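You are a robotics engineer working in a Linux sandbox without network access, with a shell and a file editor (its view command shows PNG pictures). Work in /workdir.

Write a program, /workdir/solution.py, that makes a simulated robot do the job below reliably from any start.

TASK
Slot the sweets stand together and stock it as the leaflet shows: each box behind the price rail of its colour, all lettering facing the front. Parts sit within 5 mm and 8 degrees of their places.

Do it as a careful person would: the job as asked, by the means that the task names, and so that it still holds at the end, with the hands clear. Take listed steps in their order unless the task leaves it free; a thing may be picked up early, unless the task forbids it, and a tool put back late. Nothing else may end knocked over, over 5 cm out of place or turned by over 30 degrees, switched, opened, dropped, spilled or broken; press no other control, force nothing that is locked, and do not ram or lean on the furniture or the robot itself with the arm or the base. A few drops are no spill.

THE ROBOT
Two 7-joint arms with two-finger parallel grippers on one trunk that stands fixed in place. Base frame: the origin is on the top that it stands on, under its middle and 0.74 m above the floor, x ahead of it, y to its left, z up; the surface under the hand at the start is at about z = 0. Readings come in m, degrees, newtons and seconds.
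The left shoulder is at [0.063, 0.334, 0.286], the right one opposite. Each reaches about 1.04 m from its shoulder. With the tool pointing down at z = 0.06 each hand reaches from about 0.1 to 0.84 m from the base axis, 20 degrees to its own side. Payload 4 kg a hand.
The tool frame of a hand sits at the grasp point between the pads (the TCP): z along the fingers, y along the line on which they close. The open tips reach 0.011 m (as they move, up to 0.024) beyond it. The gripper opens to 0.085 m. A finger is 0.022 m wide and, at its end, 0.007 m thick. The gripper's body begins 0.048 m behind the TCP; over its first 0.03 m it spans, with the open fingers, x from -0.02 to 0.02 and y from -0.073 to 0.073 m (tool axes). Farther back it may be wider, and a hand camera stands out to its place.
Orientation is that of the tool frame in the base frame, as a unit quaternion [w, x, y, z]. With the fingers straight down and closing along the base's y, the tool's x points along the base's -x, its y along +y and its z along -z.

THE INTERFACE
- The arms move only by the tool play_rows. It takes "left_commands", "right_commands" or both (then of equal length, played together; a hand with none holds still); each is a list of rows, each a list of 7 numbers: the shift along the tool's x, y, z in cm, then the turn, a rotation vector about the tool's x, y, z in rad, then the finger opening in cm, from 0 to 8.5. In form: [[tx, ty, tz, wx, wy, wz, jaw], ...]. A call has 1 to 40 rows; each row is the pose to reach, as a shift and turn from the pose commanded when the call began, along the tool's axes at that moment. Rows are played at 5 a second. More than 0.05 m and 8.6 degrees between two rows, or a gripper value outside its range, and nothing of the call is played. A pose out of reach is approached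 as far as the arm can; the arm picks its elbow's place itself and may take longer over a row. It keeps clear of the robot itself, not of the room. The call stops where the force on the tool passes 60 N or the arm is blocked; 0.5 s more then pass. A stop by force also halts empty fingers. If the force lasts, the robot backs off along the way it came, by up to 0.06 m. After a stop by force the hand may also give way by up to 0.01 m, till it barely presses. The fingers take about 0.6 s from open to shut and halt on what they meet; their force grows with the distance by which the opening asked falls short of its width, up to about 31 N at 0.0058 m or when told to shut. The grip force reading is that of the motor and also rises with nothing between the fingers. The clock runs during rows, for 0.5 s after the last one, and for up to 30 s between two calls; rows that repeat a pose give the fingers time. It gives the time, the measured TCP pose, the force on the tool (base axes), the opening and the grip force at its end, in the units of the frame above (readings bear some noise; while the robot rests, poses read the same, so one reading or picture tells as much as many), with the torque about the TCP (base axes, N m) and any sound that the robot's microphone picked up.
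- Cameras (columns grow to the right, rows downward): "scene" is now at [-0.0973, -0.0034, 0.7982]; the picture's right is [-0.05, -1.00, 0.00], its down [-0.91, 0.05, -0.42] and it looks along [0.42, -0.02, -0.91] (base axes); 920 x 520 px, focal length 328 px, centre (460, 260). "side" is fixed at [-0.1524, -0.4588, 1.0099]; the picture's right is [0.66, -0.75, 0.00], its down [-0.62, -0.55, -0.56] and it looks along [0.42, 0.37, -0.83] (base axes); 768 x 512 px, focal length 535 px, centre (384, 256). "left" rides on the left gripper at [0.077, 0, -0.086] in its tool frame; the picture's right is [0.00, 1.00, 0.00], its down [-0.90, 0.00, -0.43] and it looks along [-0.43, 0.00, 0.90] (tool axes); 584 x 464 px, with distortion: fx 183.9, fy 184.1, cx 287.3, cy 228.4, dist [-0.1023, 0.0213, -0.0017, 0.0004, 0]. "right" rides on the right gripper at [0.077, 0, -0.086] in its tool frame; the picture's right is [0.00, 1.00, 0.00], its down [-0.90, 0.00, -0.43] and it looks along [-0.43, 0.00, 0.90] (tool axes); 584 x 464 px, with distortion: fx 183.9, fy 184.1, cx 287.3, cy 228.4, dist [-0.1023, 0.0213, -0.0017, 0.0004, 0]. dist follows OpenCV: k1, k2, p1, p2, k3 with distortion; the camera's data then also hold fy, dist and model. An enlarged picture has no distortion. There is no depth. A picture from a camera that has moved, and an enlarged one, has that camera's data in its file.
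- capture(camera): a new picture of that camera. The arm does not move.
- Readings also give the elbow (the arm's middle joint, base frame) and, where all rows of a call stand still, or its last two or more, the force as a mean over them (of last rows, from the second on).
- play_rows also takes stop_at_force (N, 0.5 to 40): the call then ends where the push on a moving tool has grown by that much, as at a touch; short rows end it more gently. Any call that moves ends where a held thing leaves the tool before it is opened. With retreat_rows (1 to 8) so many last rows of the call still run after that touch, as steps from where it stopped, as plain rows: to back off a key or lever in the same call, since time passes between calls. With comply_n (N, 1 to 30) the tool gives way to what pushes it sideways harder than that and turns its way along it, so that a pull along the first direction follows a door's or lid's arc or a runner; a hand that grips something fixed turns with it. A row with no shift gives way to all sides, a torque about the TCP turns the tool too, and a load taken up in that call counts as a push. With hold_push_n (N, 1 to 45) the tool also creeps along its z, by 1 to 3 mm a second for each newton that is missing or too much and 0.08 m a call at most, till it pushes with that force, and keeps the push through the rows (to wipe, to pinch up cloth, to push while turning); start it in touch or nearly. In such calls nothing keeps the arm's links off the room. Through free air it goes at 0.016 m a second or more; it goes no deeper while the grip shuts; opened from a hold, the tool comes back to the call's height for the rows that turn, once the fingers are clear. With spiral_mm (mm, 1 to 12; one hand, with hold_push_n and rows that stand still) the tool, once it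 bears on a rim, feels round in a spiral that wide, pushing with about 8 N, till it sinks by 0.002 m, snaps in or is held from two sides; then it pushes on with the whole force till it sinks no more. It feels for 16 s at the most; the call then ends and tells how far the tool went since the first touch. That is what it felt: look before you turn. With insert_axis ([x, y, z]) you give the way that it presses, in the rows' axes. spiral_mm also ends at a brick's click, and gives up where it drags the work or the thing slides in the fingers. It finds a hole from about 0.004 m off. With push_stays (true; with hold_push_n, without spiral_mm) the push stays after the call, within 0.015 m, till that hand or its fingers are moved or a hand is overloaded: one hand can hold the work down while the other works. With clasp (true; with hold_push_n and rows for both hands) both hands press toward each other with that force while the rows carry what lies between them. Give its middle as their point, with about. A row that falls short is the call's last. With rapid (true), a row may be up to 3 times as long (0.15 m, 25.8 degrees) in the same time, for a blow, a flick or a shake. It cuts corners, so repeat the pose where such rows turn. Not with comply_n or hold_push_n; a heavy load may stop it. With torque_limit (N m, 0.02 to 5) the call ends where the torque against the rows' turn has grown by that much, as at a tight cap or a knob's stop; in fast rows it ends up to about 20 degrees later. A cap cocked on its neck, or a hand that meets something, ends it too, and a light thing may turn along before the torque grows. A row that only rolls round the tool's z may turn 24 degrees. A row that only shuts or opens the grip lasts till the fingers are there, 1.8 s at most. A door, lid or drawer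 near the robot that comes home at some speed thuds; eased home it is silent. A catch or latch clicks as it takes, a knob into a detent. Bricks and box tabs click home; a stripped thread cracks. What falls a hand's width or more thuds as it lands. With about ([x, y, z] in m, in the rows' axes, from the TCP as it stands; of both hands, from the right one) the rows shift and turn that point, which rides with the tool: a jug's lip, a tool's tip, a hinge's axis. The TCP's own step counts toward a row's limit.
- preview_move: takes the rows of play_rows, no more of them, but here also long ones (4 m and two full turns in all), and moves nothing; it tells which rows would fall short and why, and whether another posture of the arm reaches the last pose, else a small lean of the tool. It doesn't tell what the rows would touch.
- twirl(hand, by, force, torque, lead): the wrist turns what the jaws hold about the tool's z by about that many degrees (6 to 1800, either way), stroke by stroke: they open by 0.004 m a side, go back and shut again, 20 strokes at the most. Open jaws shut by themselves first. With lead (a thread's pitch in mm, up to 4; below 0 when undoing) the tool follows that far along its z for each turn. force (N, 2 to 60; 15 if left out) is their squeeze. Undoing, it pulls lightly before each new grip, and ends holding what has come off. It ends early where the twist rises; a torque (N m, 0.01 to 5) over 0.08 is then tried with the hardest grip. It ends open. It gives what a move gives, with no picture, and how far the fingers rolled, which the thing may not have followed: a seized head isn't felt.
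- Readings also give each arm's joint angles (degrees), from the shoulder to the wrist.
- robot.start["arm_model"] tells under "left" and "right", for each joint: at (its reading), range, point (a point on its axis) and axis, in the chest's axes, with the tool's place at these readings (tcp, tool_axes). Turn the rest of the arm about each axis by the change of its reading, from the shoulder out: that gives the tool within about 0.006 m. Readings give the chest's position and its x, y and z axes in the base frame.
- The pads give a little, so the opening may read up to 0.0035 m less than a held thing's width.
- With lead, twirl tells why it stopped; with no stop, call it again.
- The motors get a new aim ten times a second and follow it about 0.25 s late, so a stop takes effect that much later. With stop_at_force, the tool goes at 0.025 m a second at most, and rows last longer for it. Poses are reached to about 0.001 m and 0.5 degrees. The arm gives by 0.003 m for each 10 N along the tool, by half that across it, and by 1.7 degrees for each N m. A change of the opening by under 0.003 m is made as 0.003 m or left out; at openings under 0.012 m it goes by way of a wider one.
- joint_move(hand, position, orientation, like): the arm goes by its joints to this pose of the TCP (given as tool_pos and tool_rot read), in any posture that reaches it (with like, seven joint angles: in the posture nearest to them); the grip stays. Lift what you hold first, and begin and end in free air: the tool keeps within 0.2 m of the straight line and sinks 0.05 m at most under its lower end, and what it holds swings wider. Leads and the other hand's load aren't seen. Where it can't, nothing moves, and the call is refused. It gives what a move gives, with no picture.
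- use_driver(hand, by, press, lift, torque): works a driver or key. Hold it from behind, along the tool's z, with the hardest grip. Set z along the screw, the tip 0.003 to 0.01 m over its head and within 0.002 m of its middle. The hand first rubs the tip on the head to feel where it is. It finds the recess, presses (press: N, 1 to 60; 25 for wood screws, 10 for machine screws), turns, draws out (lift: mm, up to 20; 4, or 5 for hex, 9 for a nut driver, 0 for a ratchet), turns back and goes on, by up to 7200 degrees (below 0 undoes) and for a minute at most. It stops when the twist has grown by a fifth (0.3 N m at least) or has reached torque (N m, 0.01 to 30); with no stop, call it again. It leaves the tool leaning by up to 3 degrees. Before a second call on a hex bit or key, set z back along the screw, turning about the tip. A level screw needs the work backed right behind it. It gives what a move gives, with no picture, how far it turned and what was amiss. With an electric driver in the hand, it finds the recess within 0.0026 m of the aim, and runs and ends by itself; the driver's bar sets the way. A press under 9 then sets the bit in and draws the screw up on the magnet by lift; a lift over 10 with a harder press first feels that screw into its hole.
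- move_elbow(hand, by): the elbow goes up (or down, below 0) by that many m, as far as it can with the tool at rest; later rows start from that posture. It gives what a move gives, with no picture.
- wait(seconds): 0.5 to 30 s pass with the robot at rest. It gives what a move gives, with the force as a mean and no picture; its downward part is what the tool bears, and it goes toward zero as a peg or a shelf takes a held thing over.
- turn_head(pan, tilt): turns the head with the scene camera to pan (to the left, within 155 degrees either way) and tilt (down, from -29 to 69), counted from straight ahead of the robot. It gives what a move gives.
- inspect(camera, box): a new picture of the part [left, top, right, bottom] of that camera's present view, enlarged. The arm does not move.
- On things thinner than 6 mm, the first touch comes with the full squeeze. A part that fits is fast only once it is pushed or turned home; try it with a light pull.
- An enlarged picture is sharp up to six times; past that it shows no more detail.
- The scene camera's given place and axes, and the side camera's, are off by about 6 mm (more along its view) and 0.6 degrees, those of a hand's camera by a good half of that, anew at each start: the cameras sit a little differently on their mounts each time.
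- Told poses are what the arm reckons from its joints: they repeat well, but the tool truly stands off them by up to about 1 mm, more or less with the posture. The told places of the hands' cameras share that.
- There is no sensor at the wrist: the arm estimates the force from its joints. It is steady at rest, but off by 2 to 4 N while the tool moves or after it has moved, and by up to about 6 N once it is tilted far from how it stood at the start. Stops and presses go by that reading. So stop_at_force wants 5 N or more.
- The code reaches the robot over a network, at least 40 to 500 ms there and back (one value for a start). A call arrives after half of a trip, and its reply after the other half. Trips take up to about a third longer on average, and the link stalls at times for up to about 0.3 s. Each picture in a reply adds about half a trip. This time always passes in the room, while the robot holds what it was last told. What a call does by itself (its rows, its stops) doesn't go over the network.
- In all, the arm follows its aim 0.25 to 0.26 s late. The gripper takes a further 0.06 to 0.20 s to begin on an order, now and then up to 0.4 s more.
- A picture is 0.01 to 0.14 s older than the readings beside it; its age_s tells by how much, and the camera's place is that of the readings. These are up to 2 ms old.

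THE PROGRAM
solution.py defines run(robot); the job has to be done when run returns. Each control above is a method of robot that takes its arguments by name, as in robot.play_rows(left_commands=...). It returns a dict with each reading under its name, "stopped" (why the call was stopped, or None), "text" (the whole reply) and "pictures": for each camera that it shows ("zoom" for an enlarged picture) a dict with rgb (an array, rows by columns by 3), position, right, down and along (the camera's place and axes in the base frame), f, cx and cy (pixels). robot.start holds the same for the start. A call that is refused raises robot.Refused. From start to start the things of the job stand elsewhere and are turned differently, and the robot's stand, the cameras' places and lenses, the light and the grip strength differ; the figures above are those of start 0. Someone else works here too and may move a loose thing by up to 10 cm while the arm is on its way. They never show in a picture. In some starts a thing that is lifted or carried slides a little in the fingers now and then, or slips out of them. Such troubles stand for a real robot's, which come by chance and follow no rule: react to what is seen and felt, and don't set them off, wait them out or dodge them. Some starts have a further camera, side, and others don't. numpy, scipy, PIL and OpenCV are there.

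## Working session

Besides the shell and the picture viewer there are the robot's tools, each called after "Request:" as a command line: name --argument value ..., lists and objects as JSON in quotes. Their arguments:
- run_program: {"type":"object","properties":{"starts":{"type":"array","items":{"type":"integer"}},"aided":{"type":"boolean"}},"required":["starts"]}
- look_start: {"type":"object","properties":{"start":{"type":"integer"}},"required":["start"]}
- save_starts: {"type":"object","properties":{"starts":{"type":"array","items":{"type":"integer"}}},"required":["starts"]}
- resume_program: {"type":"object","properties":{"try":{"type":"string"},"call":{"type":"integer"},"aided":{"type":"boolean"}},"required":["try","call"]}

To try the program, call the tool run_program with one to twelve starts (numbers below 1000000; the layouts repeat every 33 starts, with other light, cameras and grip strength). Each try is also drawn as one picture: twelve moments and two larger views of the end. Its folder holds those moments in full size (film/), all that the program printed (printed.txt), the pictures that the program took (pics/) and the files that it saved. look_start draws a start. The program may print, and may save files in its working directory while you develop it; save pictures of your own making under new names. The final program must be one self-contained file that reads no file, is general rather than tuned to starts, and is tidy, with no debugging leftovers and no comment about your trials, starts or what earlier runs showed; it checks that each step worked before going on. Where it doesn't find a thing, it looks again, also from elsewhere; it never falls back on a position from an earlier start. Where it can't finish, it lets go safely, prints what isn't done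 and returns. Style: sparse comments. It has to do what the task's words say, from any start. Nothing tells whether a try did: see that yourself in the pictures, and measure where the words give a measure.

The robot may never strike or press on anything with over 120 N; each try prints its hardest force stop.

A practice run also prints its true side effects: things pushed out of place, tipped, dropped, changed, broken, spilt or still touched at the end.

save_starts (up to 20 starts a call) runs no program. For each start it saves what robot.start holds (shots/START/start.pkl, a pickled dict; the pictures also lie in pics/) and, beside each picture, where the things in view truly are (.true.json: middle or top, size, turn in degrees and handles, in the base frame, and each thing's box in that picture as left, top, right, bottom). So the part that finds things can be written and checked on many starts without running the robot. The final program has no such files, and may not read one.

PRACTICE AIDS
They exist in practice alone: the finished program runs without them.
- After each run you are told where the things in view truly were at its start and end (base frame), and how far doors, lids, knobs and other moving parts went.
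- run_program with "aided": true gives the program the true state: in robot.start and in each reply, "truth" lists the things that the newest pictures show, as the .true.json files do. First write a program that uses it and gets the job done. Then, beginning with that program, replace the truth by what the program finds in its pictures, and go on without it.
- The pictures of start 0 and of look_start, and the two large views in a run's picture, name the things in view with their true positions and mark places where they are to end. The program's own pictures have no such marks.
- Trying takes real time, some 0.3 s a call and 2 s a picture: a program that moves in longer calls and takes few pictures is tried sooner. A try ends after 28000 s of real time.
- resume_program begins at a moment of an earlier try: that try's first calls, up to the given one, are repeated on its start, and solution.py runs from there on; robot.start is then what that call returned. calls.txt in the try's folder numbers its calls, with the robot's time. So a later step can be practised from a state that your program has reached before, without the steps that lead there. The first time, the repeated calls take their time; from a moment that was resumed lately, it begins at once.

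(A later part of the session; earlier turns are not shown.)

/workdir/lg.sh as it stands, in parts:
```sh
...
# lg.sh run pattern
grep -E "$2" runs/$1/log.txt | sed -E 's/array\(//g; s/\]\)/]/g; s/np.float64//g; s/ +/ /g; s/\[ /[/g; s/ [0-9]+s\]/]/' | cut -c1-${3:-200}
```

Request:
run_program --starts '[67,68,70,71,75,76,78,79,80,81,82,83]'

```text
start 67: the program ran to its end; ended at 1093 s after 593 calls; force stops 0; side effects: none; picture: runs/015_start67/film.png
truly, at the start (base frame, m): stepped side middle [0.368, -0.53, 0.106], turned -86.0 degrees; stepped side middle [0.412, -0.527, 0.106], turned -86.0 degrees; white shelf middle [0.093, 0.171, 0.013], turned -18.0 degrees; red price rail middle [0.236, -0.539, 0.023], turned -86.0 degrees; toffee box middle [0.194, -0.159, 0.028], turned -93.0 degrees; toffee box middle [0.081, -0.207, 0.028], turned -51.0 degrees; toffee box middle [0.189, 0.0, 0.028], turned -102.0 degrees; white shelf middle [0.28, 0.115, 0.018], turned -90.0 degrees; green price rail middle [0.28, -0.536, 0.023], turned -86.0 degrees; mint box middle [0.177, -0.337, 0.028], turned -73.0 degrees; mint box middle [0.122, -0.06, 0.028], turned -100.0 degrees; mint box middle [0.147, -0.273, 0.028], turned 66.0 degrees; white shelf middle [0.37, 0.115, 0.018], turned -90.0 degrees; blue price rail middle [0.193, -0.542, 0.023], turned -86.0 degrees; gum box middle [0.21, -0.071, 0.028], turned -96.0 degrees; gum box middle [0.141, -0.178, 0.028], turned -96.0 degrees
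truly, at the end (base frame, m): stepped side middle [0.367, -0.288, 0.11], turned 0.0 degrees; stepped side middle [0.367, -0.092, 0.11], turned 0.0 degrees; white shelf middle [0.415, -0.189, 0.118], turned -90.0 degrees; red price rail middle [0.273, -0.189, 0.057], turned -90.0 degrees; toffee box middle [0.3, -0.128, 0.074], turned -90.0 degrees; toffee box middle [0.301, -0.251, 0.074], turned -90.0 degrees; toffee box middle [0.3, -0.189, 0.074], turned -90.0 degrees; white shelf middle [0.355, -0.189, 0.082], turned -90.0 degrees; green price rail middle [0.334, -0.189, 0.093], turned -90.0 degrees; mint box middle [0.359, -0.189, 0.11], turned 90.0 degrees; mint box middle [0.36, -0.127, 0.11], turned -90.0 degrees; mint box middle [0.36, -0.252, 0.11], turned -90.0 degrees; white shelf middle [0.295, -0.189, 0.046], turned -90.0 degrees; blue price rail middle [0.393, -0.189, 0.129], turned -90.0 degrees; gum box middle [0.42, -0.252, 0.146], turned -90.0 degrees; gum box middle [0.42, -0.127, 0.146], turned -90.0 degrees
The stand is assembled and stocked.
sim 1093 s, real 4602 s, cpu 101

start 68: the simulator could not run this start; take another

start 70: the program ran to its end; ended at 1315 s after 460 calls; force stops 0; side effects: none; picture: runs/015_start70/film.png
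truly, at the start (base frame, m): stepped side middle [0.422, -0.174, 0.106], turned -79.0 degrees; stepped side middle [0.465, -0.166, 0.106], turned -79.0 degrees; white shelf middle [0.149, 0.502, 0.009], turned -177.0 degrees; red price rail middle [0.292, -0.198, 0.023], turned -79.0 degrees; toffee box middle [0.267, 0.188, 0.028], turned -98.0 degrees; toffee box middle [0.16, 0.005, 0.028], turned -81.0 degrees; toffee box middle [0.234, 0.333, 0.028], turned 82.0 degrees; white shelf middle [0.334, 0.495, 0.018], turned -91.0 degrees; green price rail middle [0.335, -0.19, 0.023], turned -79.0 degrees; mint box middle [0.266, 0.039, 0.028], turned -98.0 degrees; mint box middle [0.179, 0.242, 0.028], turned -79.0 degrees; mint box middle [0.186, 0.091, 0.028], turned -52.0 degrees; white shelf middle [0.445, 0.458, 0.018], turned -110.0 degrees; blue price rail middle [0.249, -0.206, 0.023], turned -79.0 degrees; gum box middle [0.284, 0.336, 0.028], turned -96.0 degrees; gum box middle [0.161, 0.168, 0.028], turned -89.0 degrees
truly, at the end (base frame, m): stepped side middle [0.418, 0.062, 0.11], turned 0.0 degrees; stepped side middle [0.418, 0.258, 0.11], turned 0.0 degrees; white shelf middle [0.466, 0.16, 0.118], turned -90.0 degrees; red price rail middle [0.325, 0.161, 0.057], turned -90.0 degrees; toffee box middle [0.267, 0.188, 0.028], turned -98.0 degrees; toffee box middle [0.16, 0.005, 0.028], turned -81.0 degrees; toffee box middle [0.234, 0.333, 0.028], turned 82.0 degrees; white shelf middle [0.406, 0.161, 0.082], turned -90.0 degrees; green price rail middle [0.385, 0.16, 0.093], turned -90.0 degrees; mint box middle [0.266, 0.039, 0.028], turned -98.0 degrees; mint box middle [0.179, 0.242, 0.028], turned -79.0 degrees; mint box middle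 [0.186, 0.091, 0.028], turned -52.0 degrees; white shelf middle [0.346, 0.161, 0.046], turned -90.0 degrees; blue price rail middle [0.217, -0.224, 0.002], turned -79.0 degrees; gum box middle [0.284, 0.336, 0.028], turned -96.0 degrees; gum box middle [0.161, 0.168, 0.028], turned -89.0 degrees
Not done: blue rail, left blue box, middle blue box, right blue box, left green box, middle green box, right green box, left red box, middle red box, right red box. 
sim 1098 s, real 5810 s, cpu 673

start 71: the program ran to its end; ended at 1150 s after 616 calls; force stops 0; side effects: none; picture: runs/015_start71/film.png
truly, at the start (base frame, m): stepped side middle [0.319, -0.581, 0.106], turned -99.0 degrees; stepped side middle [0.362, -0.588, 0.106], turned -99.0 degrees; white shelf middle [0.131, 0.144, 0.016], turned 77.0 degrees; red price rail middle [0.189, -0.561, 0.023], turned -99.0 degrees; toffee box middle [0.247, -0.199, 0.028], turned -96.0 degrees; toffee box middle [0.196, -0.389, 0.028], turned -98.0 degrees; toffee box middle [0.113, -0.181, 0.028], turned -61.0 degrees; white shelf middle [0.231, 0.053, 0.018], turned -89.0 degrees; green price rail middle [0.232, -0.568, 0.023], turned -99.0 degrees; mint box middle [0.257, -0.383, 0.028], turned -96.0 degrees; mint box middle [0.311, -0.062, 0.028], turned -104.0 degrees; mint box middle [0.2, -0.305, 0.028], turned -73.0 degrees; white shelf middle [0.442, 0.048, 0.006], turned 87.0 degrees; blue price rail middle [0.145, -0.554, 0.023], turned -99.0 degrees; gum box middle [0.207, -0.127, 0.028], turned -88.0 degrees; gum box middle [0.17, -0.213, 0.028], turned -93.0 degrees
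truly, at the end (base frame, m): stepped side middle [0.417, -0.338, 0.11], turned 0.0 degrees; stepped side middle [0.416, -0.142, 0.11], turned 0.0 degrees; white shelf middle [0.464, -0.239, 0.118], turned -89.0 degrees; red price rail middle [0.324, -0.241, 0.057], turned -90.0 degrees; toffee box middle [0.35, -0.179, 0.074], turned -90.0 degrees; toffee box middle [0.35, -0.304, 0.074], turned 90.0 degrees; toffee box middle [0.349, -0.241, 0.074], turned -89.0 degrees; white shelf middle [0.345, -0.241, 0.046], turned -90.0 degrees; green price rail middle [0.383, -0.241, 0.093], turned -90.0 degrees; mint box middle [0.409, -0.303, 0.11], turned -89.0 degrees; mint box middle [0.408, -0.179, 0.11], turned -90.0 degrees; mint box middle [0.409, -0.241, 0.11], turned 90.0 degrees; white shelf middle [0.404, -0.241, 0.082], turned -90.0 degrees; blue price rail middle [0.442, -0.24, 0.129], turned -89.0 degrees; gum box middle [0.468, -0.239, 0.146], turned -89.0 degrees; gum box middle [0.469, -0.178, 0.146], turned -89.0 degrees
The stand is assembled and stocked.
sim 1149 s, real 4858 s, cpu 103

start 75: the program ran to its end; ended at 1955 s after 774 calls; force stops 0; side effects: none; picture: runs/015_start75/film.png
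truly, at the start (base frame, m): stepped side middle [0.405, -0.16, 0.106], turned -88.0 degrees; stepped side middle [0.449, -0.159, 0.106], turned -88.0 degrees; white shelf middle [0.079, 0.494, 0.009], turned 168.0 degrees; red price rail middle [0.273, -0.164, 0.023], turned -88.0 degrees; toffee box middle [0.258, 0.198, 0.028], turned -7.0 degrees; toffee box middle [0.115, 0.107, 0.028], turned -55.0 degrees; toffee box middle [0.107, 0.214, 0.028], turned -102.0 degrees; white shelf middle [0.272, 0.465, 0.018], turned -98.0 degrees; green price rail middle [0.317, -0.162, 0.023], turned -88.0 degrees; mint box middle [0.254, 0.043, 0.028], turned -152.0 degrees; mint box middle [0.173, 0.24, 0.028], turned -90.0 degrees; mint box middle [0.185, 0.005, 0.028], turned -74.0 degrees; white shelf middle [0.361, 0.452, 0.018], turned -98.0 degrees; blue price rail middle [0.229, -0.165, 0.023], turned -88.0 degrees; gum box middle [0.233, 0.297, 0.028], turned -43.0 degrees; gum box middle [0.173, 0.143, 0.028], turned -96.0 degrees
truly, at the end (base frame, m): stepped side middle [0.417, 0.062, 0.11], turned 0.0 degrees; stepped side middle [0.417, 0.258, 0.11], turned 0.0 degrees; white shelf middle [0.465, 0.16, 0.118], turned -90.0 degrees; red price rail middle [0.324, 0.161, 0.057], turned -90.0 degrees; toffee box middle [0.35, 0.161, 0.074], turned 90.0 degrees; toffee box middle [0.35, 0.223, 0.074], turned -90.0 degrees; toffee box middle [0.112, 0.205, 0.028], turned -87.0 degrees; white shelf middle [0.405, 0.16, 0.082], turned -90.0 degrees; green price rail middle [0.384, 0.159, 0.093], turned -90.0 degrees; mint box middle [0.41, 0.222, 0.11], turned -90.0 degrees; mint box middle [0.41, 0.098, 0.11], turned 90.0 degrees; mint box middle [0.41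, 0.16, 0.11], turned -90.0 degrees; white shelf middle [0.345, 0.161, 0.046], turned -90.0 degrees; blue price rail middle [0.443, 0.159, 0.129], turned -90.0 degrees; gum box middle [0.47, 0.222, 0.146], turned -90.0 degrees; gum box middle [0.471, 0.097, 0.146], turned -91.0 degrees
Not done: blue rail, right red box. 
sim 1739 s, real 12221 s, cpu 3500

start 76: the simulator could not run this start; take another

start 78: the simulator could not run this start; take another

start 79: the program ran to its end; ended at 2260 s after 627 calls; force stops 0; side effects: none; picture: runs/015_start79/film.png
truly, at the start (base frame, m): stepped side middle [0.384, -0.363, 0.106], turned -87.0 degrees; stepped side middle [0.428, -0.36, 0.106], turned -87.0 degrees; white shelf middle [0.113, 0.19, 0.014], turned 156.0 degrees; red price rail middle [0.252, -0.37, 0.023], turned -87.0 degrees; toffee box middle [0.206, -0.056, 0.028], turned -95.0 degrees; toffee box middle [0.133, -0.254, 0.028], turned -111.0 degrees; toffee box middle [0.107, 0.068, 0.028], turned -82.0 degrees; white shelf middle [0.291, 0.25, 0.018], turned 85.0 degrees; green price rail middle [0.296, -0.367, 0.023], turned -87.0 degrees; mint box middle [0.194, -0.193, 0.028], turned -92.0 degrees; mint box middle [0.273, 0.102, 0.028], turned -94.0 degrees; mint box middle [0.135, -0.171, 0.028], turned -109.0 degrees; white shelf middle [0.448, 0.225, 0.006], turned -88.0 degrees; blue price rail middle [0.208, -0.372, 0.023], turned -87.0 degrees; gum box middle [0.148, -0.017, 0.028], turned -78.0 degrees; gum box middle [0.142, -0.081, 0.028], turned -111.0 degrees
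truly, at the end (base frame, m): stepped side middle [0.367, -0.188, 0.11], turned 0.0 degrees; stepped side middle [0.368, 0.008, 0.11], turned 0.0 degrees; white shelf middle [0.355, -0.09, 0.082], turned -90.0 degrees; red price rail middle [0.28, -0.255, 0.051], turned -89.0 degrees; toffee box middle [0.206, -0.056, 0.028], turned -95.0 degrees; toffee box middle [0.133, -0.254, 0.028], turned -111.0 degrees; toffee box middle [0.108, 0.056, 0.028], turned -80.0 degrees; white shelf middle [0.296, -0.09, 0.046], turned -90.0 degrees; green price rail middle [0.334, -0.09, 0.093], turned -90.0 degrees; mint box middle [0.194, -0.193, 0.028], turned -92.0 degrees; mint box middle [0.276, 0.09, 0.028], turned -77.0 degrees; mint box middle [0.135, -0.171, 0.028], turned -109.0 degrees; white shelf middle [0.416, -0.09, 0.118], turned -90.0 degrees; blue price rail middle [0.393, -0.091, 0.129], turned -90.0 degrees; gum box middle [0.148, -0.017, 0.028], turned -78.0 degrees; gum box middle [0.142, -0.081, 0.028], turned -111.0 degrees
Traceback (most recent call last):
  File "solution.py", line 2529, in run
    try: _run(_Rec(robot))
         ~~~~^^^^^^^^^^^^^
  File "solution.py", line 2484, in run
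    trouble = job.work()
  File "solution.py", line 2458, in work
    self.recover()
    ~~~~~~~~~~~~^^
  File "solution.py", line 2561, in _capped
    if _N[2] > 2100: raise RuntimeError('cap')
                     ^^^^^^^^^^^^^^^^^^^^^^^^^
RuntimeError: cap

sim 2260 s, real 9871 s, cpu 1123

start 80: the program ran to its end; ended at 1184 s after 629 calls; force stops 0; side effects: none; picture: runs/015_start80/film.png
truly, at the start (base frame, m): stepped side middle [0.458, -0.52, 0.106], turned -90.0 degrees; stepped side middle [0.502, -0.52, 0.106], turned -90.0 degrees; white shelf middle [0.212, 0.22, 0.018], turned -95.0 degrees; red price rail middle [0.326, -0.52, 0.023], turned -90.0 degrees; toffee box middle [0.268, -0.09, 0.028], turned -84.0 degrees; toffee box middle [0.12, -0.175, 0.028], turned -57.0 degrees; toffee box middle [0.239, 0.026, 0.028], turned -80.0 degrees; white shelf middle [0.106, 0.119, 0.006], turned 89.0 degrees; green price rail middle [0.37, -0.52, 0.023], turned -90.0 degrees; mint box middle [0.355, -0.305, 0.028], turned -63.0 degrees; mint box middle [0.131, -0.086, 0.028], turned 20.0 degrees; mint box middle [0.182, -0.292, 0.028], turned -82.0 degrees; white shelf middle [0.431, 0.268, 0.018], turned -118.0 degrees; blue price rail middle [0.282, -0.521, 0.023], turned -90.0 degrees; gum box middle [0.344, 0.044, 0.028], turned -64.0 degrees; gum box middle [0.178, -0.015, 0.028], turned -72.0 degrees
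truly, at the end (base frame, m): stepped side middle [0.418, -0.042, 0.11], turned 0.0 degrees; stepped side middle [0.417, -0.238, 0.11], turned 0.0 degrees; white shelf middle [0.406, -0.141, 0.082], turned -90.0 degrees; red price rail middle [0.324, -0.141, 0.057], turned -90.0 degrees; toffee box middle [0.35, -0.079, 0.074], turned -90.0 degrees; toffee box middle [0.35, -0.203, 0.074], turned -90.0 degrees; toffee box middle [0.35, -0.141, 0.074], turned -90.0 degrees; white shelf middle [0.465, -0.141, 0.118], turned -90.0 degrees; green price rail middle [0.384, -0.14, 0.093], turned -90.0 degrees; mint box middle [0.411, -0.141, 0.11], turned -90.0 degrees; mint box middle [0.411, -0.079, 0.11], turned -90.0 degrees; mint box middle [0.409, -0.203, 0.11], turned 90.0 degrees; white shelf middle [0.345, -0.141, 0.046], turned -90.0 degrees; blue price rail middle [0.443, -0.14, 0.129], turned -90.0 degrees; gum box middle [0.471, -0.078, 0.146], turned 89.0 degrees; gum box middle [0.47, -0.14, 0.146], turned -90.0 degrees
The stand is assembled and stocked.
sim 1184 s, real 4902 s, cpu 104

start 81: the simulator could not run this start; take another

start 82: the program ran to its end; ended at 2101 s after 407 calls; force stops 0; side effects: none; picture: runs/015_start82/film.png
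truly, at the start (base frame, m): stepped side middle [0.403, -0.197, 0.106], turned -107.0 degrees; stepped side middle [0.445, -0.21, 0.106], turned -107.0 degrees; white shelf middle [0.172, 0.541, 0.009], turned -39.0 degrees; red price rail middle [0.276, -0.159, 0.023], turned -107.0 degrees; toffee box middle [0.255, 0.207, 0.028], turned -89.0 degrees; toffee box middle [0.168, 0.019, 0.028], turned -75.0 degrees; toffee box middle [0.233, 0.345, 0.028], turned -176.0 degrees; white shelf middle [0.334, 0.494, 0.018], turned -89.0 degrees; green price rail middle [0.318, -0.171, 0.023], turned -107.0 degrees; mint box middle [0.255, 0.044, 0.028], turned -69.0 degrees; mint box middle [0.182, 0.239, 0.028], turned -83.0 degrees; mint box middle [0.199, 0.092, 0.028], turned -88.0 degrees; white shelf middle [0.424, 0.496, 0.018], turned -89.0 degrees; blue price rail middle [0.234, -0.146, 0.023], turned -107.0 degrees; gum box middle [0.254, 0.277, 0.028], turned -82.0 degrees; gum box middle [0.16, 0.164, 0.028], turned -93.0 degrees
truly, at the end (base frame, m): stepped side middle [0.357, -0.191, 0.069], turned -100.0 degrees; stepped side middle [0.417, 0.258, 0.11], turned 0.0 degrees; white shelf middle [0.172, 0.541, 0.009], turned -39.0 degrees; red price rail middle [0.276, -0.158, 0.023], turned -107.0 degrees; toffee box middle [0.255, 0.207, 0.028], turned -89.0 degrees; toffee box middle [0.168, 0.019, 0.028], turned -75.0 degrees; toffee box middle [0.233, 0.345, 0.028], turned -176.0 degrees; white shelf middle [0.334, 0.494, 0.018], turned -89.0 degrees; green price rail middle [0.318, -0.171, 0.023], turned -107.0 degrees; mint box middle [0.255, 0.044, 0.028], turned -69.0 degrees; mint box middle [0.182, 0.239, 0.028], turned -83.0 degrees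; mint box middle [0.199, 0.092, 0.028], turned -88.0 degrees; white shelf middle [0.424, 0.496, 0.018], turned -89.0 degrees; blue price rail middle [0.234, -0.146, 0.023], turned -107.0 degrees; gum box middle [0.254, 0.277, 0.028], turned -82.0 degrees; gum box middle [0.16, 0.164, 0.028], turned -93.0 degrees
Traceback (most recent call last):
  File "solution.py", line 2529, in run
    try: _run(_Rec(robot))
         ~~~~^^^^^^^^^^^^^
  File "solution.py", line 2484, in run
    trouble = job.work()
  File "solution.py", line 2458, in work
    self.recover()
    ~~~~~~~~~~~~^^
  File "solution.py", line 2561, in _capped
    if _N[2] > 2100: raise RuntimeError('cap')
                     ^^^^^^^^^^^^^^^^^^^^^^^^^
RuntimeError: cap

sim 2100 s, real 9133 s, cpu 1248

start 83: the program ran to its end; ended at 1002 s after 353 calls; force stops 0; side effects: none; picture: runs/015_start83/film.png
truly, at the start (base frame, m): stepped side middle [0.346, -0.463, 0.106], turned -99.0 degrees; stepped side middle [0.389, -0.47, 0.106], turned -99.0 degrees; white shelf middle [0.073, 0.168, 0.006], turned 25.0 degrees; red price rail middle [0.215, -0.442, 0.023], turned -99.0 degrees; toffee box middle [0.198, -0.046, 0.028], turned -92.0 degrees; toffee box middle [0.138, -0.252, 0.028], turned -128.0 degrees; toffee box middle [0.09, 0.053, 0.028], turned -69.0 degrees; white shelf middle [0.322, 0.204, 0.018], turned -72.0 degrees; green price rail middle [0.259, -0.449, 0.023], turned -99.0 degrees; mint box middle [0.279, -0.258, 0.028], turned -91.0 degrees; mint box middle [0.086, -0.077, 0.028], turned -86.0 degrees; mint box middle [0.131, -0.176, 0.028], turned -88.0 degrees; white shelf middle [0.416, 0.248, 0.018], turned -86.0 degrees; blue price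 rail middle [0.172, -0.434, 0.023], turned -99.0 degrees; gum box middle [0.219, 0.042, 0.028], turned -106.0 degrees; gum box middle [0.147, -0.091, 0.028], turned -86.0 degrees
truly, at the end (base frame, m): stepped side middle [0.367, -0.188, 0.11], turned 0.0 degrees; stepped side middle [0.367, 0.008, 0.11], turned 0.0 degrees; white shelf middle [0.415, -0.09, 0.118], turned -90.0 degrees; red price rail middle [0.191, -0.436, 0.02], turned -102.0 degrees; toffee box middle [0.198, -0.046, 0.028], turned -92.0 degrees; toffee box middle [0.138, -0.252, 0.028], turned -128.0 degrees; toffee box middle [0.09, 0.053, 0.028], turned -69.0 degrees; white shelf middle [0.296, -0.089, 0.046], turned -90.0 degrees; green price rail middle [0.334, -0.089, 0.093], turned -90.0 degrees; mint box middle [0.279, -0.258, 0.028], turned -91.0 degrees; mint box middle [0.086, -0.077, 0.028], turned -86.0 degrees; mint box middle [0.131, -0.176, 0.028], turned -88.0 degrees; white shelf middle [0.355, -0.089, 0.082], turned -90.0 degrees; blue price rail middle [0.393, -0.091, 0.129], turned -90.0 degrees; gum box middle [0.219, 0.042, 0.028], turned -106.0 degrees; gum box middle [0.147, -0.091, 0.028], turned -86.0 degrees
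Not done: red rail, left blue box, middle blue box, right blue box, left green box, middle green box, right green box, left red box, middle red box, right red box. 
sim 782 s, real 4088 s, cpu 326
```

```bash
cd /workdir; ls runs | tail -14; for s in 70 83; do echo == $s; grep -nE "TEST|SETBACK|drag|PLACED" runs/015_start$s/log.txt | sed -E 's/array\(//g; s/\]\)/]/g; s/ +/ /g; s/\[ /[/g' | grep -v PLACED | cut -c1-170; done
```

```text
014_start67
014_start70
015_start67
015_start68
015_start70
015_start71
015_start75
015_start76
015_start78
015_start79
015_start80
015_start81
015_start82
015_start83
== 70
58:[41 121s 421s] TEST drop tan side 0.58 [499. 17. 258.]
60:[43 124s 431s] SETBACK the tan side slipped out of the right hand
194:[148 334s 1226s] TEST drop white shelf 0.0 [334. 494. 78.]
195:[150 336s 1237s] SETBACK the white shelf slipped out of the left hand
302:[221 480s 1762s] TEST drop yellow header 0.0 [379. -181. 98.]
303:[223 482s 1772s] SETBACK the yellow header slipped out of the left hand
361:[241 532s 2024s] drag yellow header right [34.64 -20. 0. ] [423. -180. 46. 156. 90. -0.]
364:[246 573s 2149s] dragged [1.25 39.18 -0.5 -0. 0. -0.26] [-2.6 1.3 7.1]
366:[247 575s 2155s] SETBACK there is no way to bring the header to its place
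423:[267 631s 2342s] drag yellow header right [-10. -17.32 0. ] [422. -209. 46. 156. 90. -0.]
427:[272 656s 2427s] dragged [-17.48 1.43 -0.76 -0.27 0.24 0.1 ] [1.2 1.6 6.2]
429:[273 657s 2434s] SETBACK there is no way to bring the header to its place
510:[290 711s 2720s] drag yellow header right [10. -17.32 0. ] [417. -219. 46. 156. 90. -0.]
513:[295 746s 2875s] dragged [-9.08 16.73 -0.5 0.1 0.06 -0.26] [-1.2 1.9 6.9]
515:[296 748s 2883s] SETBACK there is no way to bring the header to its place
646:[360 898s 3608s] TEST drop blue rail 0.0 [248. -206. 82.]
647:[362 901s 3619s] SETBACK the blue rail slipped out of the left hand
748:[420 1011s 4186s] drag blue rail left [-34.64 -20. 0. ] [261. -203. 45. -127. 127. 0.]
751:[426 1053s 4333s] dragged [21.37 35.19 -0.28 -0.08 0.08 -0. ] [-2.6 -1. 8.2]
753:[427 1054s 4339s] SETBACK there is no way to bring the blue rail to its place
797:[445 1098s 4533s] SETBACK there is no way to bring the blue rail to its place
809:[447 1098s 4670s] SETBACK there is no way to bring the blue rail to its place
821:[449 1098s 4820s] SETBACK there is no way to bring the blue rail to its place
833:[451 1098s 5046s] SETBACK there is no way to bring the blue rail to its place
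845:[453 1098s 5268s] SETBACK there is no way to bring the blue rail to its place
857:[455 1098s 5494s] SETBACK there is no way to bring the blue rail to its place
869:[457 1098s 5717s] SETBACK there is no way to bring the blue rail to its place
== 83
57:[40 128s 439s] TEST drop tan side 0.0 [389. -471. 167.]
58:[42 131s 452s] SETBACK the tan side slipped out of the right hand
201:[155 364s 1337s] TEST drop white shelf 0.21 [74. 167. 166.]
203:[157 367s 1347s] SETBACK the white shelf slipped out of the right hand
307:[210 482s 1751s] TEST drop yellow header 0.51 [400. -392. 246.]
309:[212 485s 1760s] SETBACK the yellow header slipped out of the right hand
462:[318 735s 2801s] TEST drop red rail 0.41 [207. -438. 82.]
463:[320 738s 2816s] SETBACK the red rail slipped out of the right hand
522:[337 782s 3059s] SETBACK there is no way to bring the red rail to its place
534:[339 782s 3222s] SETBACK there is no way to bring the red rail to its place
546:[341 782s 3372s] SETBACK there is no way to bring the red rail to its place
558:[343 782s 3525s] SETBACK there is no way to bring the red rail to its place
570:[345 782s 3682s] SETBACK there is no way to bring the red rail to its place
582:[347 782s 3829s] SETBACK there is no way to bring the red rail to its place
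594:[349 782s 3977s] SETBACK there is no way to bring the red rail to its place
```

```bash
cd /workdir && for s in 75 79 82; do echo == $s; grep -nE "TEST|SETBACK|drag " runs/015_start$s/log.txt | sed -E 's/array\(//g; s/\]\)/]/g; s/ +/ /g; s/\[ /[/g' | cut -c1-130; done; for s in 68 76 78 81; do ls runs/015_start$s | wc -l; tail -2 runs/015_start$s/log.txt | cut -c1-150; done
```

```text
== 75
58:[40 116s 403s] TEST drop tan side 0.39 [469. -106. 265.]
60:[42 118s 412s] SETBACK the tan side slipped out of the right hand
986:[225 645s 2329s] TEST drop white shelf 0.0 [359. 454. 79.]
987:[227 648s 2338s] SETBACK the white shelf slipped out of the left hand
1076:[276 746s 2820s] TEST drop yellow header 0.0 [359. -161. 98.]
1077:[278 748s 2834s] SETBACK the yellow header slipped out of the left hand
1220:[340 888s 3504s] TEST drop blue rail 0.0 [228. -166. 82.]
1221:[342 890s 3515s] SETBACK the blue rail slipped out of the left hand
1338:[412 1018s 4111s] SETBACK the red rail slipped out of the left hand
1401:[441 1082s 4349s] SETBACK the red rail slipped out of the left hand
1495:[486 1175s 4676s] SETBACK a part is not where it was
1611:[559 1321s 5182s] TEST drop blue box 0.57 [315. 158. 160.]
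1612:[561 1324s 5194s] SETBACK the blue box slipped out of the right hand
1794:[716 1640s 6358s] SETBACK the red box slipped out of the right hand
1918:[760 1739s 8171s] SETBACK there is no way to bring the blue rail to its place
1944:[762 1739s 9216s] SETBACK there is no way to bring the blue rail to its place
1970:[764 1739s 9806s] SETBACK there is no way to bring the blue rail to its place
1996:[766 1739s 10417s] SETBACK there is no way to bring the blue rail to its place
2022:[768 1739s 10953s] SETBACK there is no way to bring the blue rail to its place
2048:[770 1739s 11528s] SETBACK there is no way to bring the blue rail to its place
2074:[772 1739s 12134s] SETBACK there is no way to bring the blue rail to its place
== 79
58:[40 115s 395s] TEST drop tan side 0.08 [435. -361. 190.]
59:[42 117s 405s] SETBACK the tan side slipped out of the right hand
449:[100 297s 1074s] SETBACK a part is not where it was
1367:[157 609s 2219s] SETBACK a tan side is not to be found
2245:[213 916s 3589s] SETBACK a tan side is not to be found
3119:[269 1215s 4767s] SETBACK a tan side is not to be found
3992:[325 1526s 6183s] SETBACK a tan side is not to be found
4869:[450 1952s 8449s] TEST drop white shelf 0.36 [222. 121. 107.]
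4870:[452 1955s 8457s] SETBACK the white shelf slipped out of the right hand
4976:[522 2075s 8942s] TEST drop yellow header 0.53 [401. -285. 228.]
4977:[524 2077s 8956s] SETBACK the yellow header slipped out of the left hand
5123:[624 2257s 9853s] TEST drop red rail 0.49 [276. -270. 105.]
5125:[626 2260s 9871s] SETBACK the red rail slipped out of the left hand
== 82
75:[61 142s 514s] TEST drop tan side 0.0 [402. -196. 166.]
76:[63 145s 525s] SETBACK the tan side slipped out of the right hand
968:[122 469s 1708s] SETBACK a tan side is not to be found
1859:[179 792s 3023s] SETBACK a tan side is not to be found
2772:[236 1106s 4372s] SETBACK a tan side is not to be found
3685:[293 1437s 5703s] SETBACK a tan side is not to be found
4576:[350 1767s 7408s] SETBACK a tan side is not to be found
5468:[407 2100s 9133s] SETBACK a tan side is not to be found
165
[613 1250s 5085s] keep 160 audit []
[613 1250s 10015s] SETBACK there is no way to bring the blue rail to its place
172
[683 1470s 5788s] keep 167 audit []
[683 1470s 9289s] SETBACK there is no way to bring the blue rail to its place
158
[601 1189s 4885s] keep 153 audit []
[601 1189s 8498s] SETBACK there is no way to bring the blue rail to its place
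156
[594 1216s 4959s] keep 151 audit []
[594 1216s 8222s] SETBACK there is no way to bring the blue rail to its place
```

```bash
cd /workdir && ls runs/015_start70 | grep -E "^k" | tail -22 | tr '\n' ' '; echo; ls runs/015_start83 | grep -E "^k" | tail -16 | tr '\n' ' '; echo; cat mont.py; sed -n 646,796p runs/015_start70/log.txt | grep -vE "route|keep|prop|track" | sed -E 's/array\(//g; s/\]\)/]/g; s/ +/ /g; s/\[ /[/g' | cut -c1-170
```

```text
k107_393_sight.jpg k108_400_sight.jpg k109_400_sight.jpg k110_404_pick.jpg k111_413_sight.jpg k112_413_sight.jpg k113_420_sight.jpg k114_420_sight.jpg k115_437_discover.jpg k116_437_discover.jpg k117_437_discover.jpg k118_443_discover.jpg k119_443_discover.jpg k120_443_discover.jpg k121_445_audit.jpg k122_447_audit.jpg k123_449_audit.jpg k124_451_audit.jpg k125_453_audit.jpg k126_455_audit.jpg k127_457_audit.jpg k128_459_audit.jpg 
k083_308_sight.jpg k084_313_pick.jpg k085_329_discover.jpg k086_329_discover.jpg k087_329_discover.jpg k088_335_discover.jpg k089_335_discover.jpg k090_335_discover.jpg k091_337_audit.jpg k092_339_audit.jpg k093_341_audit.jpg k094_343_audit.jpg k095_345_audit.jpg k096_347_audit.jpg k097_349_audit.jpg k098_351_audit.jpg 
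import cv2,sys,numpy as np
def mont(files,out,cols=2,scale=1.0,label=True):
    ims=[cv2.imread(f) if isinstance(f,str) else f for f in files]
    h=max(i.shape[0] for i in ims);w=max(i.shape[1] for i in ims)
    L=[]
    for f,i in zip(files,ims):
        c=np.zeros((h,w,3),np.uint8);c[:i.shape[0],:i.shape[1]]=i
        if scale!=1:c=cv2.resize(c,None,fx=scale,fy=scale,interpolation=cv2.INTER_AREA if scale<1 else cv2.INTER_CUBIC)
        if label and isinstance(f,str):cv2.putText(c,f.split('/')[-1][:-4],(3,14),0,.5,(255,0,255),1)
        L.append(c)
    while len(L)%cols:L.append(np.zeros_like(L[0]))
    cv2.imwrite(out,np.vstack([np.hstack(L[i:i+cols]) for i in range(0,len(L),cols)]))
if __name__=='__main__':
    mont(sys.argv[3:],'m.png',int(sys.argv[1]),float(sys.argv[2]))
[360 898s 3608s] TEST drop blue rail 0.0 [248. -206. 82.]
[362 901s 3619s] SETBACK the blue rail slipped out of the left hand
[364 904s 3631s] lost blue rail [246. -203. 87.]
[367 911s 3657s] anchor [0.96 652.79 0.81 0.08]
[372 922s 3702s] orient blue rail [-0.3 0.1 -0.02 -0.02]
[372 922s 3702s] orient blue rail [-0.02 0.06 0.02 -0.07]
[372 922s 3702s] orient blue rail [0.05 -0.02 -0.08 0.01]
[372 922s 3702s] free [255. -213. 72. 1. -34. 13.] 0.16 level []
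[372 922s 3702s] discover rail blue [248. -214. 83.] 0.16 25
[372 922s 3704s] orient blue rail [-0.02 0.03 -1.16 0.73]
[372 922s 3704s] orient blue rail [0.76 -1.19 0.03 -0.02]
[372 922s 3704s] orient blue rail [0.77 -1.22 0.02 -0.02]
[372 922s 3704s] orient blue rail [-0.02 0.03 -1.16 0.73]
[372 922s 3705s] orient blue rail [0.76 -1.19 0.03 -0.02]
[372 922s 3705s] orient blue rail [0.77 -1.22 0.02 -0.02]
[372 922s 3705s] orient blue rail [-0.02 0.03 -1.17 0.74]
[372 922s 3705s] orient blue rail [0.76 -1.19 0.03 -0.02]
[372 922s 3705s] orient blue rail [0.77 -1.21 0.02 -0.02]
[372 922s 3705s] orient blue rail [0.79 -1.23 0.02 -0.02]
[372 922s 3705s] free [248. -206. 21. -12. 94. 10.] 0.9 level [np.float64(0.84)]
[372 922s 3705s] discover rail blue [260. -203. 20.] 0.9 125
[378 936s 3761s] orient blue rail [0.78 -1.1 -0.02 -0.02]
[378 936s 3761s] orient blue rail [0.79 -1.13 -0.02 -0.02]
[378 936s 3761s] orient blue rail [0.77 -1.08 -0.02 -0.02]
[378 936s 3761s] orient blue rail [0.77 -1.06 -0.02 -0.02]
[378 936s 3761s] free [248. -205. 20. -11. 90. 11.] 0.77 level [np.float64(0.69)]
[378 936s 3761s] discover rail blue [261. -202. 20.] 0.77 96
[380 941s 3781s] anchor [0.96 651.71 0.79 0.07]
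[380 941s 3781s] orient white shelf [0.06 -0.02 -0.02 -0.02]
[380 941s 3781s] sits lowest shelf 1.0 194 [0.2 0.8 0.03 0.05 0.15 -0.03]
[380 941s 3781s] orient white shelf [0.06 -0.02 -0.02 -0.02]
[380 941s 3781s] sits top shelf 0.95 187 [0.7 0.52 -0.2 -0.01 -0.06 0.06]
[380 941s 3781s] orient white shelf [0.06 -0.02 -0.02 -0.02]
[380 941s 3781s] sits middle shelf 1.0 197 [0.33 0.38 0.07 0.01 0.1 0.03]
[380 941s 3781s] orient yellow header [0.35 -0.48 -0.02 -0.02]
[380 941s 3781s] sits header 0.93 83 [1.81 -0.37 -0.32 -0.18 -0.89 -0.1 ]
[380 941s 3783s] plan green rail left cost 9.5 at [336. -190. 9. -0. 1. 10.] G [0. 0. 36.] [0. 0. -1.] [0. -1. 0.] 4 20 0 25 
[388 958s 3847s] gripped 4.0 [-0.2 0.2 -1.3] [-0.5 0.19 -0.33 -0. -0.02 0.12]
[393 965s 3890s] anchor [0.94 551.65 0.64 0.16]
[393 965s 3890s] sight whole [0.04 -0.63 -0.03 -0. -0.01 -0.1 ] play [-0.09 -0.33 -1.49 0.14 -0.9 0.11] leans [0.07 -0.12] spare 0.0 error [0.24 1.1 61.06 0.91 -0.37 0.37
[393 965s 3890s] deliver [0.5 0.2 2.6 0. ]
[395 971s 3925s] entered [-0.05 -1.82 8.62 -2.27 0.26 0.05] lag 0.6 [2.6 -0.1 -0.9]
[396 974s 3946s] resync [0.07 -0.1 -2.07 0.05 -0.49 -0.05]
[396 974s 3946s] pushed [0.13 0.26 1.26 0.49 -0.05 0.05] [0. 0.8 3.7]
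[397 976s 3955s] resync [0.09 0.1 2.1 0.08 0.57 0. ]
[400 978s 3970s] anchor [0.93 531.16 0.43 0.02]
[400 978s 3970s] sight whole [-0.29 0.14 -0.01 0.05 -0.03 0.05] play [0.35 0.01 -0.75 -0.15 0.51 -0.08] leans [0.03 -0.16] spare 0.0 error [0.39 -0.36 -0.86 -0.16 0.51 -0
[400 978s 3970s] PLACED green rail [0.39 -0.36 -0.86 -0.16 0.51 -0.11] 0.85
[400 978s 3972s] plan red rail left cost 14.9 at [293. -198. 9. 0. -0. 10.] G [0. 0. 36.] [0. 0. -1.] [0. -1. 0.] 4 14 0 25 
[408 992s 4025s] gripped 4.0 [-0.2 -0.3 0. ] [-0.28 0.08 0.63 -0.33 -0.38 0.18]
[413 999s 4067s] anchor [0.92 359.38 0.63 0.07]
[413 999s 4067s] sight whole [0.11 -0.52 0.25 -0.04 0. -0.1 ] play [0.33 -0.19 -2.18 0.08 0.5 0.15] leans [-0.02 -0.37] spare 0.0 error [0.35 -0.25 61.55 -0.21 -0.09 -0.0
[413 999s 4067s] deliver [0.5 0.2 1. 0. ]
[415 1005s 4102s] entered [0.22 -1.66 7.79 -2.38 -0.02 -0.06] lag -0.2 [0.5 1.2 -1. ]
[416 1008s 4124s] pushed [0.37 0.02 0.45 -0.35 0.07 0.18] [-1.1 0.2 4.9]
[420 1011s 4147s] anchor [0.92 327.3 0.73 0.02]
[420 1011s 4147s] sight whole [-0.02 0.06 0.75 0.05 -0.02 0.06] play [-0.01 -0.09 -0.08 0.72 0.28 0.5 ] leans [-0.05 -0.53] spare 0.0 error [-0.06 -0.4 -0.09 0.72 0.28 0.
[420 1011s 4147s] PLACED red rail [-0.06 -0.4 -0.09 0.72 0.28 0.45] 0.82
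[420 1011s 4186s] drag blue rail left [-34.64 -20. 0. ] [261. -203. 45. -127. 127. 0.]
[425 1051s 4322s] stop: play_rows stopped in row 6 (left hand): the force on the tool changed by as much as was asked; the commanded pose now lies on the row's line, as f
[426 1053s 4333s] dragged [21.37 35.19 -0.28 -0.08 0.08 -0. ] [-2.6 -1. 8.2]
[427 1054s 4339s] resync [-1.71 -0.51 4.6 -0.16 -0.16 -0.08]
[427 1054s 4339s] SETBACK there is no way to bring the blue rail to its place
[429 1058s 4350s] lost blue rail [227. -223. 19.]
[432 1064s 4371s] anchor [0.95 560.05 1.13 0.05]
[437 1074s 4412s] orient blue rail [-1.13 0.37 -0.02 -0.02]
[437 1074s 4412s] orient blue rail [-1.04 0.71 -0.02 -0.02]
[437 1074s 4412s] orient blue rail [0.74 -1.07 -0.02 -0.02]
[437 1074s 4412s] free [205. -227. -1. -8. 89. 8.] 0.99 level []
[437 1074s 4412s] discover rail blue [218. -225. -1.] 0.99 94
[443 1093s 4469s] orient blue rail [0.25 -0.33 -0.02 -0.02]
[443 1093s 4469s] orient blue rail [0.25 -0.3 -0.02 -0.02]
[443 1093s 4469s] orient blue rail [0.27 -0.33 -0.02 -0.02]
[443 1093s 4469s] free [205. -226. 1. -8. 90. 8.] 1.0 level []
[443 1093s 4469s] discover rail blue [218. -223. 1.] 1.0 80
[445 1098s 4485s] anchor [0.95 558.92 1.14 0.03]
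[445 1098s 4485s] orient red rail [0.09 -0.09 -0.02 -0.02]
[445 1098s 4485s] sits red rail 0.87 31 [0.01 0.26 -0.1 -0.1 0.12 -0.05]
[445 1098s 4485s] orient green rail [0.13 -0.19 -0.02 -0.02]
[445 1098s 4485s] sits green rail 0.81 28 [0.35 -0.54 -0.16 -0.23 -0.44 -0.21]
[445 1098s 4485s] orient white shelf [0.06 -0.02 -0.02 -0.02]
[445 1098s 4485s] sits top shelf 0.97 191 [0.04 -0.2 0.03 -0.05 -0.12 -0.11]
[445 1098s 4485s] orient yellow header [0.35 -0.49 -0.02 -0.02]
[445 1098s 4485s] sits header 0.96 87 [1.27 -1.1 -0.21 -0.11 -0.91 -0.16]
```

```bash
cd /workdir && cat > sb.sh <<'E'
#!/bin/bash
# sb.sh dir from to [pattern] [width]
sed -n "$2,$3p" $1/log.txt | grep -E "${4:-TEST|SETBACK|drag|plan|PLACED|lost|missed|discover|free}" | grep -v keep | sed -E 's/array\(//g; s/\]\)/]/g; s/np.float64//g; s/ +/ /g; s/\[ /[/g; s/ [0-9]+s [0-9]+s\]/]/; s/\. / /g; s/\.\]/]/g; s/\.,/,/g' | cut -c1-${5:-130}
E
chmod +x sb.sh; for s in 68 76 78 81; do echo == $s; grep -nE "TEST|SETBACK|drag " runs/015_start$s/log.txt | sed -E 's/array\(//g; s/\]\)/]/g; s/ +/ /g; s/\[ /[/g' | cut -c1-130; tail -32 runs/015_start$s/log.txt | grep -vE "orient" | sed -E 's/ +/ /g; s/\[ /[/g' | cut -c1-120 | grep -E "rail"; done
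```

```text
== 68
84:[68 160s 593s] TEST drop tan side 0.56 [422. -354. 167.]
85:[70 163s 604s] SETBACK the tan side slipped out of the right hand
175:[120 256s 943s] TEST drop white shelf 0.0 [328. 181. 78.]
176:[122 259s 953s] SETBACK the white shelf slipped out of the right hand
284:[192 390s 1442s] SETBACK the fingers did not get hold of the white shelf
375:[241 486s 1790s] TEST drop yellow header 0.43 [419. -437. 225.]
377:[243 489s 1800s] SETBACK the yellow header slipped out of the right hand
472:[291 582s 2134s] TEST drop blue rail 0.28 [331. -492. 123.]
474:[293 585s 2144s] SETBACK the blue rail slipped out of the right hand
585:[355 707s 2719s] drag blue rail right [50. -86.6 0. ] [331. -489. 47. 43. -160. 6.]
590:[362 727s 2824s] SETBACK there is no way to bring the blue rail to its place
646:[390 789s 3143s] SETBACK the blue rail slipped out of the right hand
799:[500 1004s 4219s] TEST drop blue box 0.54 [325. -227. 167.]
800:[502 1006s 4229s] SETBACK the blue box slipped out of the left hand
869:[531 1073s 4468s] SETBACK the blue box slipped out of the left hand
1024:[613 1250s 10015s] SETBACK there is no way to bring the blue rail to its place
[611 1244s 5066s] discover rail blue [444. -140. 127.] 0.86 90
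[613 1250s 5084s] sits red rail 0.84 29 [-0.25 0.22 -0.16 0.1 -3.41 0.11]
[613 1250s 5084s] sits green rail 0.84 30 [0.48 -0.48 0.04 0.02 4.04 0.18]
[613 1250s 10015s] SETBACK there is no way to bring the blue rail to its place
== 76
57:[39 123s 427s] TEST drop tan side 0.0 [446. -380. 166.]
58:[41 126s 439s] SETBACK the tan side slipped out of the right hand
302:[121 319s 1164s] TEST drop white shelf 0.0 [325. 277. 77.]
303:[123 322s 1174s] SETBACK the white shelf slipped out of the right hand
430:[213 498s 1824s] TEST drop yellow header 0.11 [362. -389. 146.]
432:[215 501s 1833s] SETBACK the yellow header slipped out of the right hand
497:[248 585s 2123s] drag yellow header right [10. 17.32 0. ] [347. -370. 59. 169. 45. -22.]
503:[256 612s 2206s] SETBACK there is no way to bring the header to its place
600:[274 674s 2421s] drag yellow header right [39.39 -6.95 0. ] [353. -365. 49. 169. 45. -22.]
605:[280 696s 2509s] SETBACK there is no way to bring the header to its place
741:[385 895s 3565s] TEST drop red rail 0.38 [363. -295. 123.]
743:[387 898s 3578s] SETBACK the red rail slipped out of the left hand
858:[457 1057s 4305s] TEST drop blue box 0.0 [270. 88. 89.]
859:[459 1060s 4317s] SETBACK the blue box slipped out of the right hand
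1175:[683 1470s 9289s] SETBACK there is no way to bring the blue rail to its place
[681 1464s 5767s] discover rail blue [444. -39. 128.] 0.9 91
[683 1470s 5787s] sits green rail 0.84 30 [0.06 -0.11 -0.14 0.03 -0.18 0.07]
[683 1470s 5788s] sits red rail 0.84 30 [0.94 0.54 -0. 0.14 -1.77 -0.02]
[683 1470s 9289s] SETBACK there is no way to bring the blue rail to its place
== 78
81:[66 158s 578s] TEST drop tan side 0.0 [345. -459. 165.]
82:[68 161s 590s] SETBACK the tan side slipped out of the right hand
218:[116 272s 990s] TEST drop white shelf 0.0 [309. 110. 77.]
219:[118 275s 1001s] SETBACK the white shelf slipped out of the right hand
356:[208 456s 1696s] TEST drop yellow header 0.0 [302. -469. 97.]
357:[210 458s 1704s] SETBACK the yellow header slipped out of the right hand
513:[319 673s 2606s] TEST drop red rail 0.2 [261. -463. 93.]
514:[321 676s 2619s] SETBACK the red rail slipped out of the right hand
614:[363 769s 3107s] SETBACK a part is not where it was
728:[428 890s 3671s] TEST drop blue box 0.0 [271. -46. 90.]
729:[430 892s 3680s] SETBACK the blue box slipped out of the left hand
996:[601 1189s 8498s] SETBACK there is no way to bring the blue rail to its place
[599 1183s 4859s] discover rail blue [444. -140. 128.] 0.88 93
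[601 1189s 4884s] sits green rail 0.81 29 [0.8 -0.19 -0.09 0.17 -2.15 -0.02]
[601 1189s 4885s] sits red rail 0.82 29 [0.53 -0.12 -0.08 0.29 -1.02 0.25]
[601 1189s 8498s] SETBACK there is no way to bring the blue rail to its place
== 81
57:[39 109s 379s] TEST drop tan side 0.0 [474. -310. 166.]
58:[41 111s 389s] SETBACK the tan side slipped out of the right hand
127:[82 204s 728s] drag tan side right [-0. -40. 0.] [489. -370. 49. 47. 174. -0.]
131:[90 224s 797s] SETBACK there is no way to bring the right side to its place
232:[176 427s 1593s] TEST drop white shelf 0.17 [273. 390. 79.]
233:[178 430s 1603s] SETBACK the white shelf slipped out of the left hand
351:[258 618s 2306s] TEST drop yellow header 0.0 [387. -295. 98.]
352:[260 620s 2317s] SETBACK the yellow header slipped out of the right hand
445:[307 710s 2736s] TEST drop blue rail 0.07 [254. -271. 82.]
446:[309 712s 2748s] SETBACK the blue rail slipped out of the left hand
651:[473 984s 4095s] TEST drop green box 0.0 [251. -93. 89.]
652:[475 986s 4104s] SETBACK the green box slipped out of the left hand
790:[557 1125s 4638s] SETBACK a part is not where it was
910:[594 1216s 8222s] SETBACK there is no way to bring the blue rail to its place
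[592 1210s 4936s] discover rail blue [443. 61. 128.] 0.89 90
[594 1216s 4959s] sits red rail 0.83 29 [0.54 -0.59 -0.03 0.08 -2.38 0.04]
[594 1216s 4959s] sits green rail 0.78 27 [-0.04 -0.69 -0.13 -0.08 0.2 -0.2 ]
[594 1216s 8222s] SETBACK there is no way to bring the blue rail to its place
```

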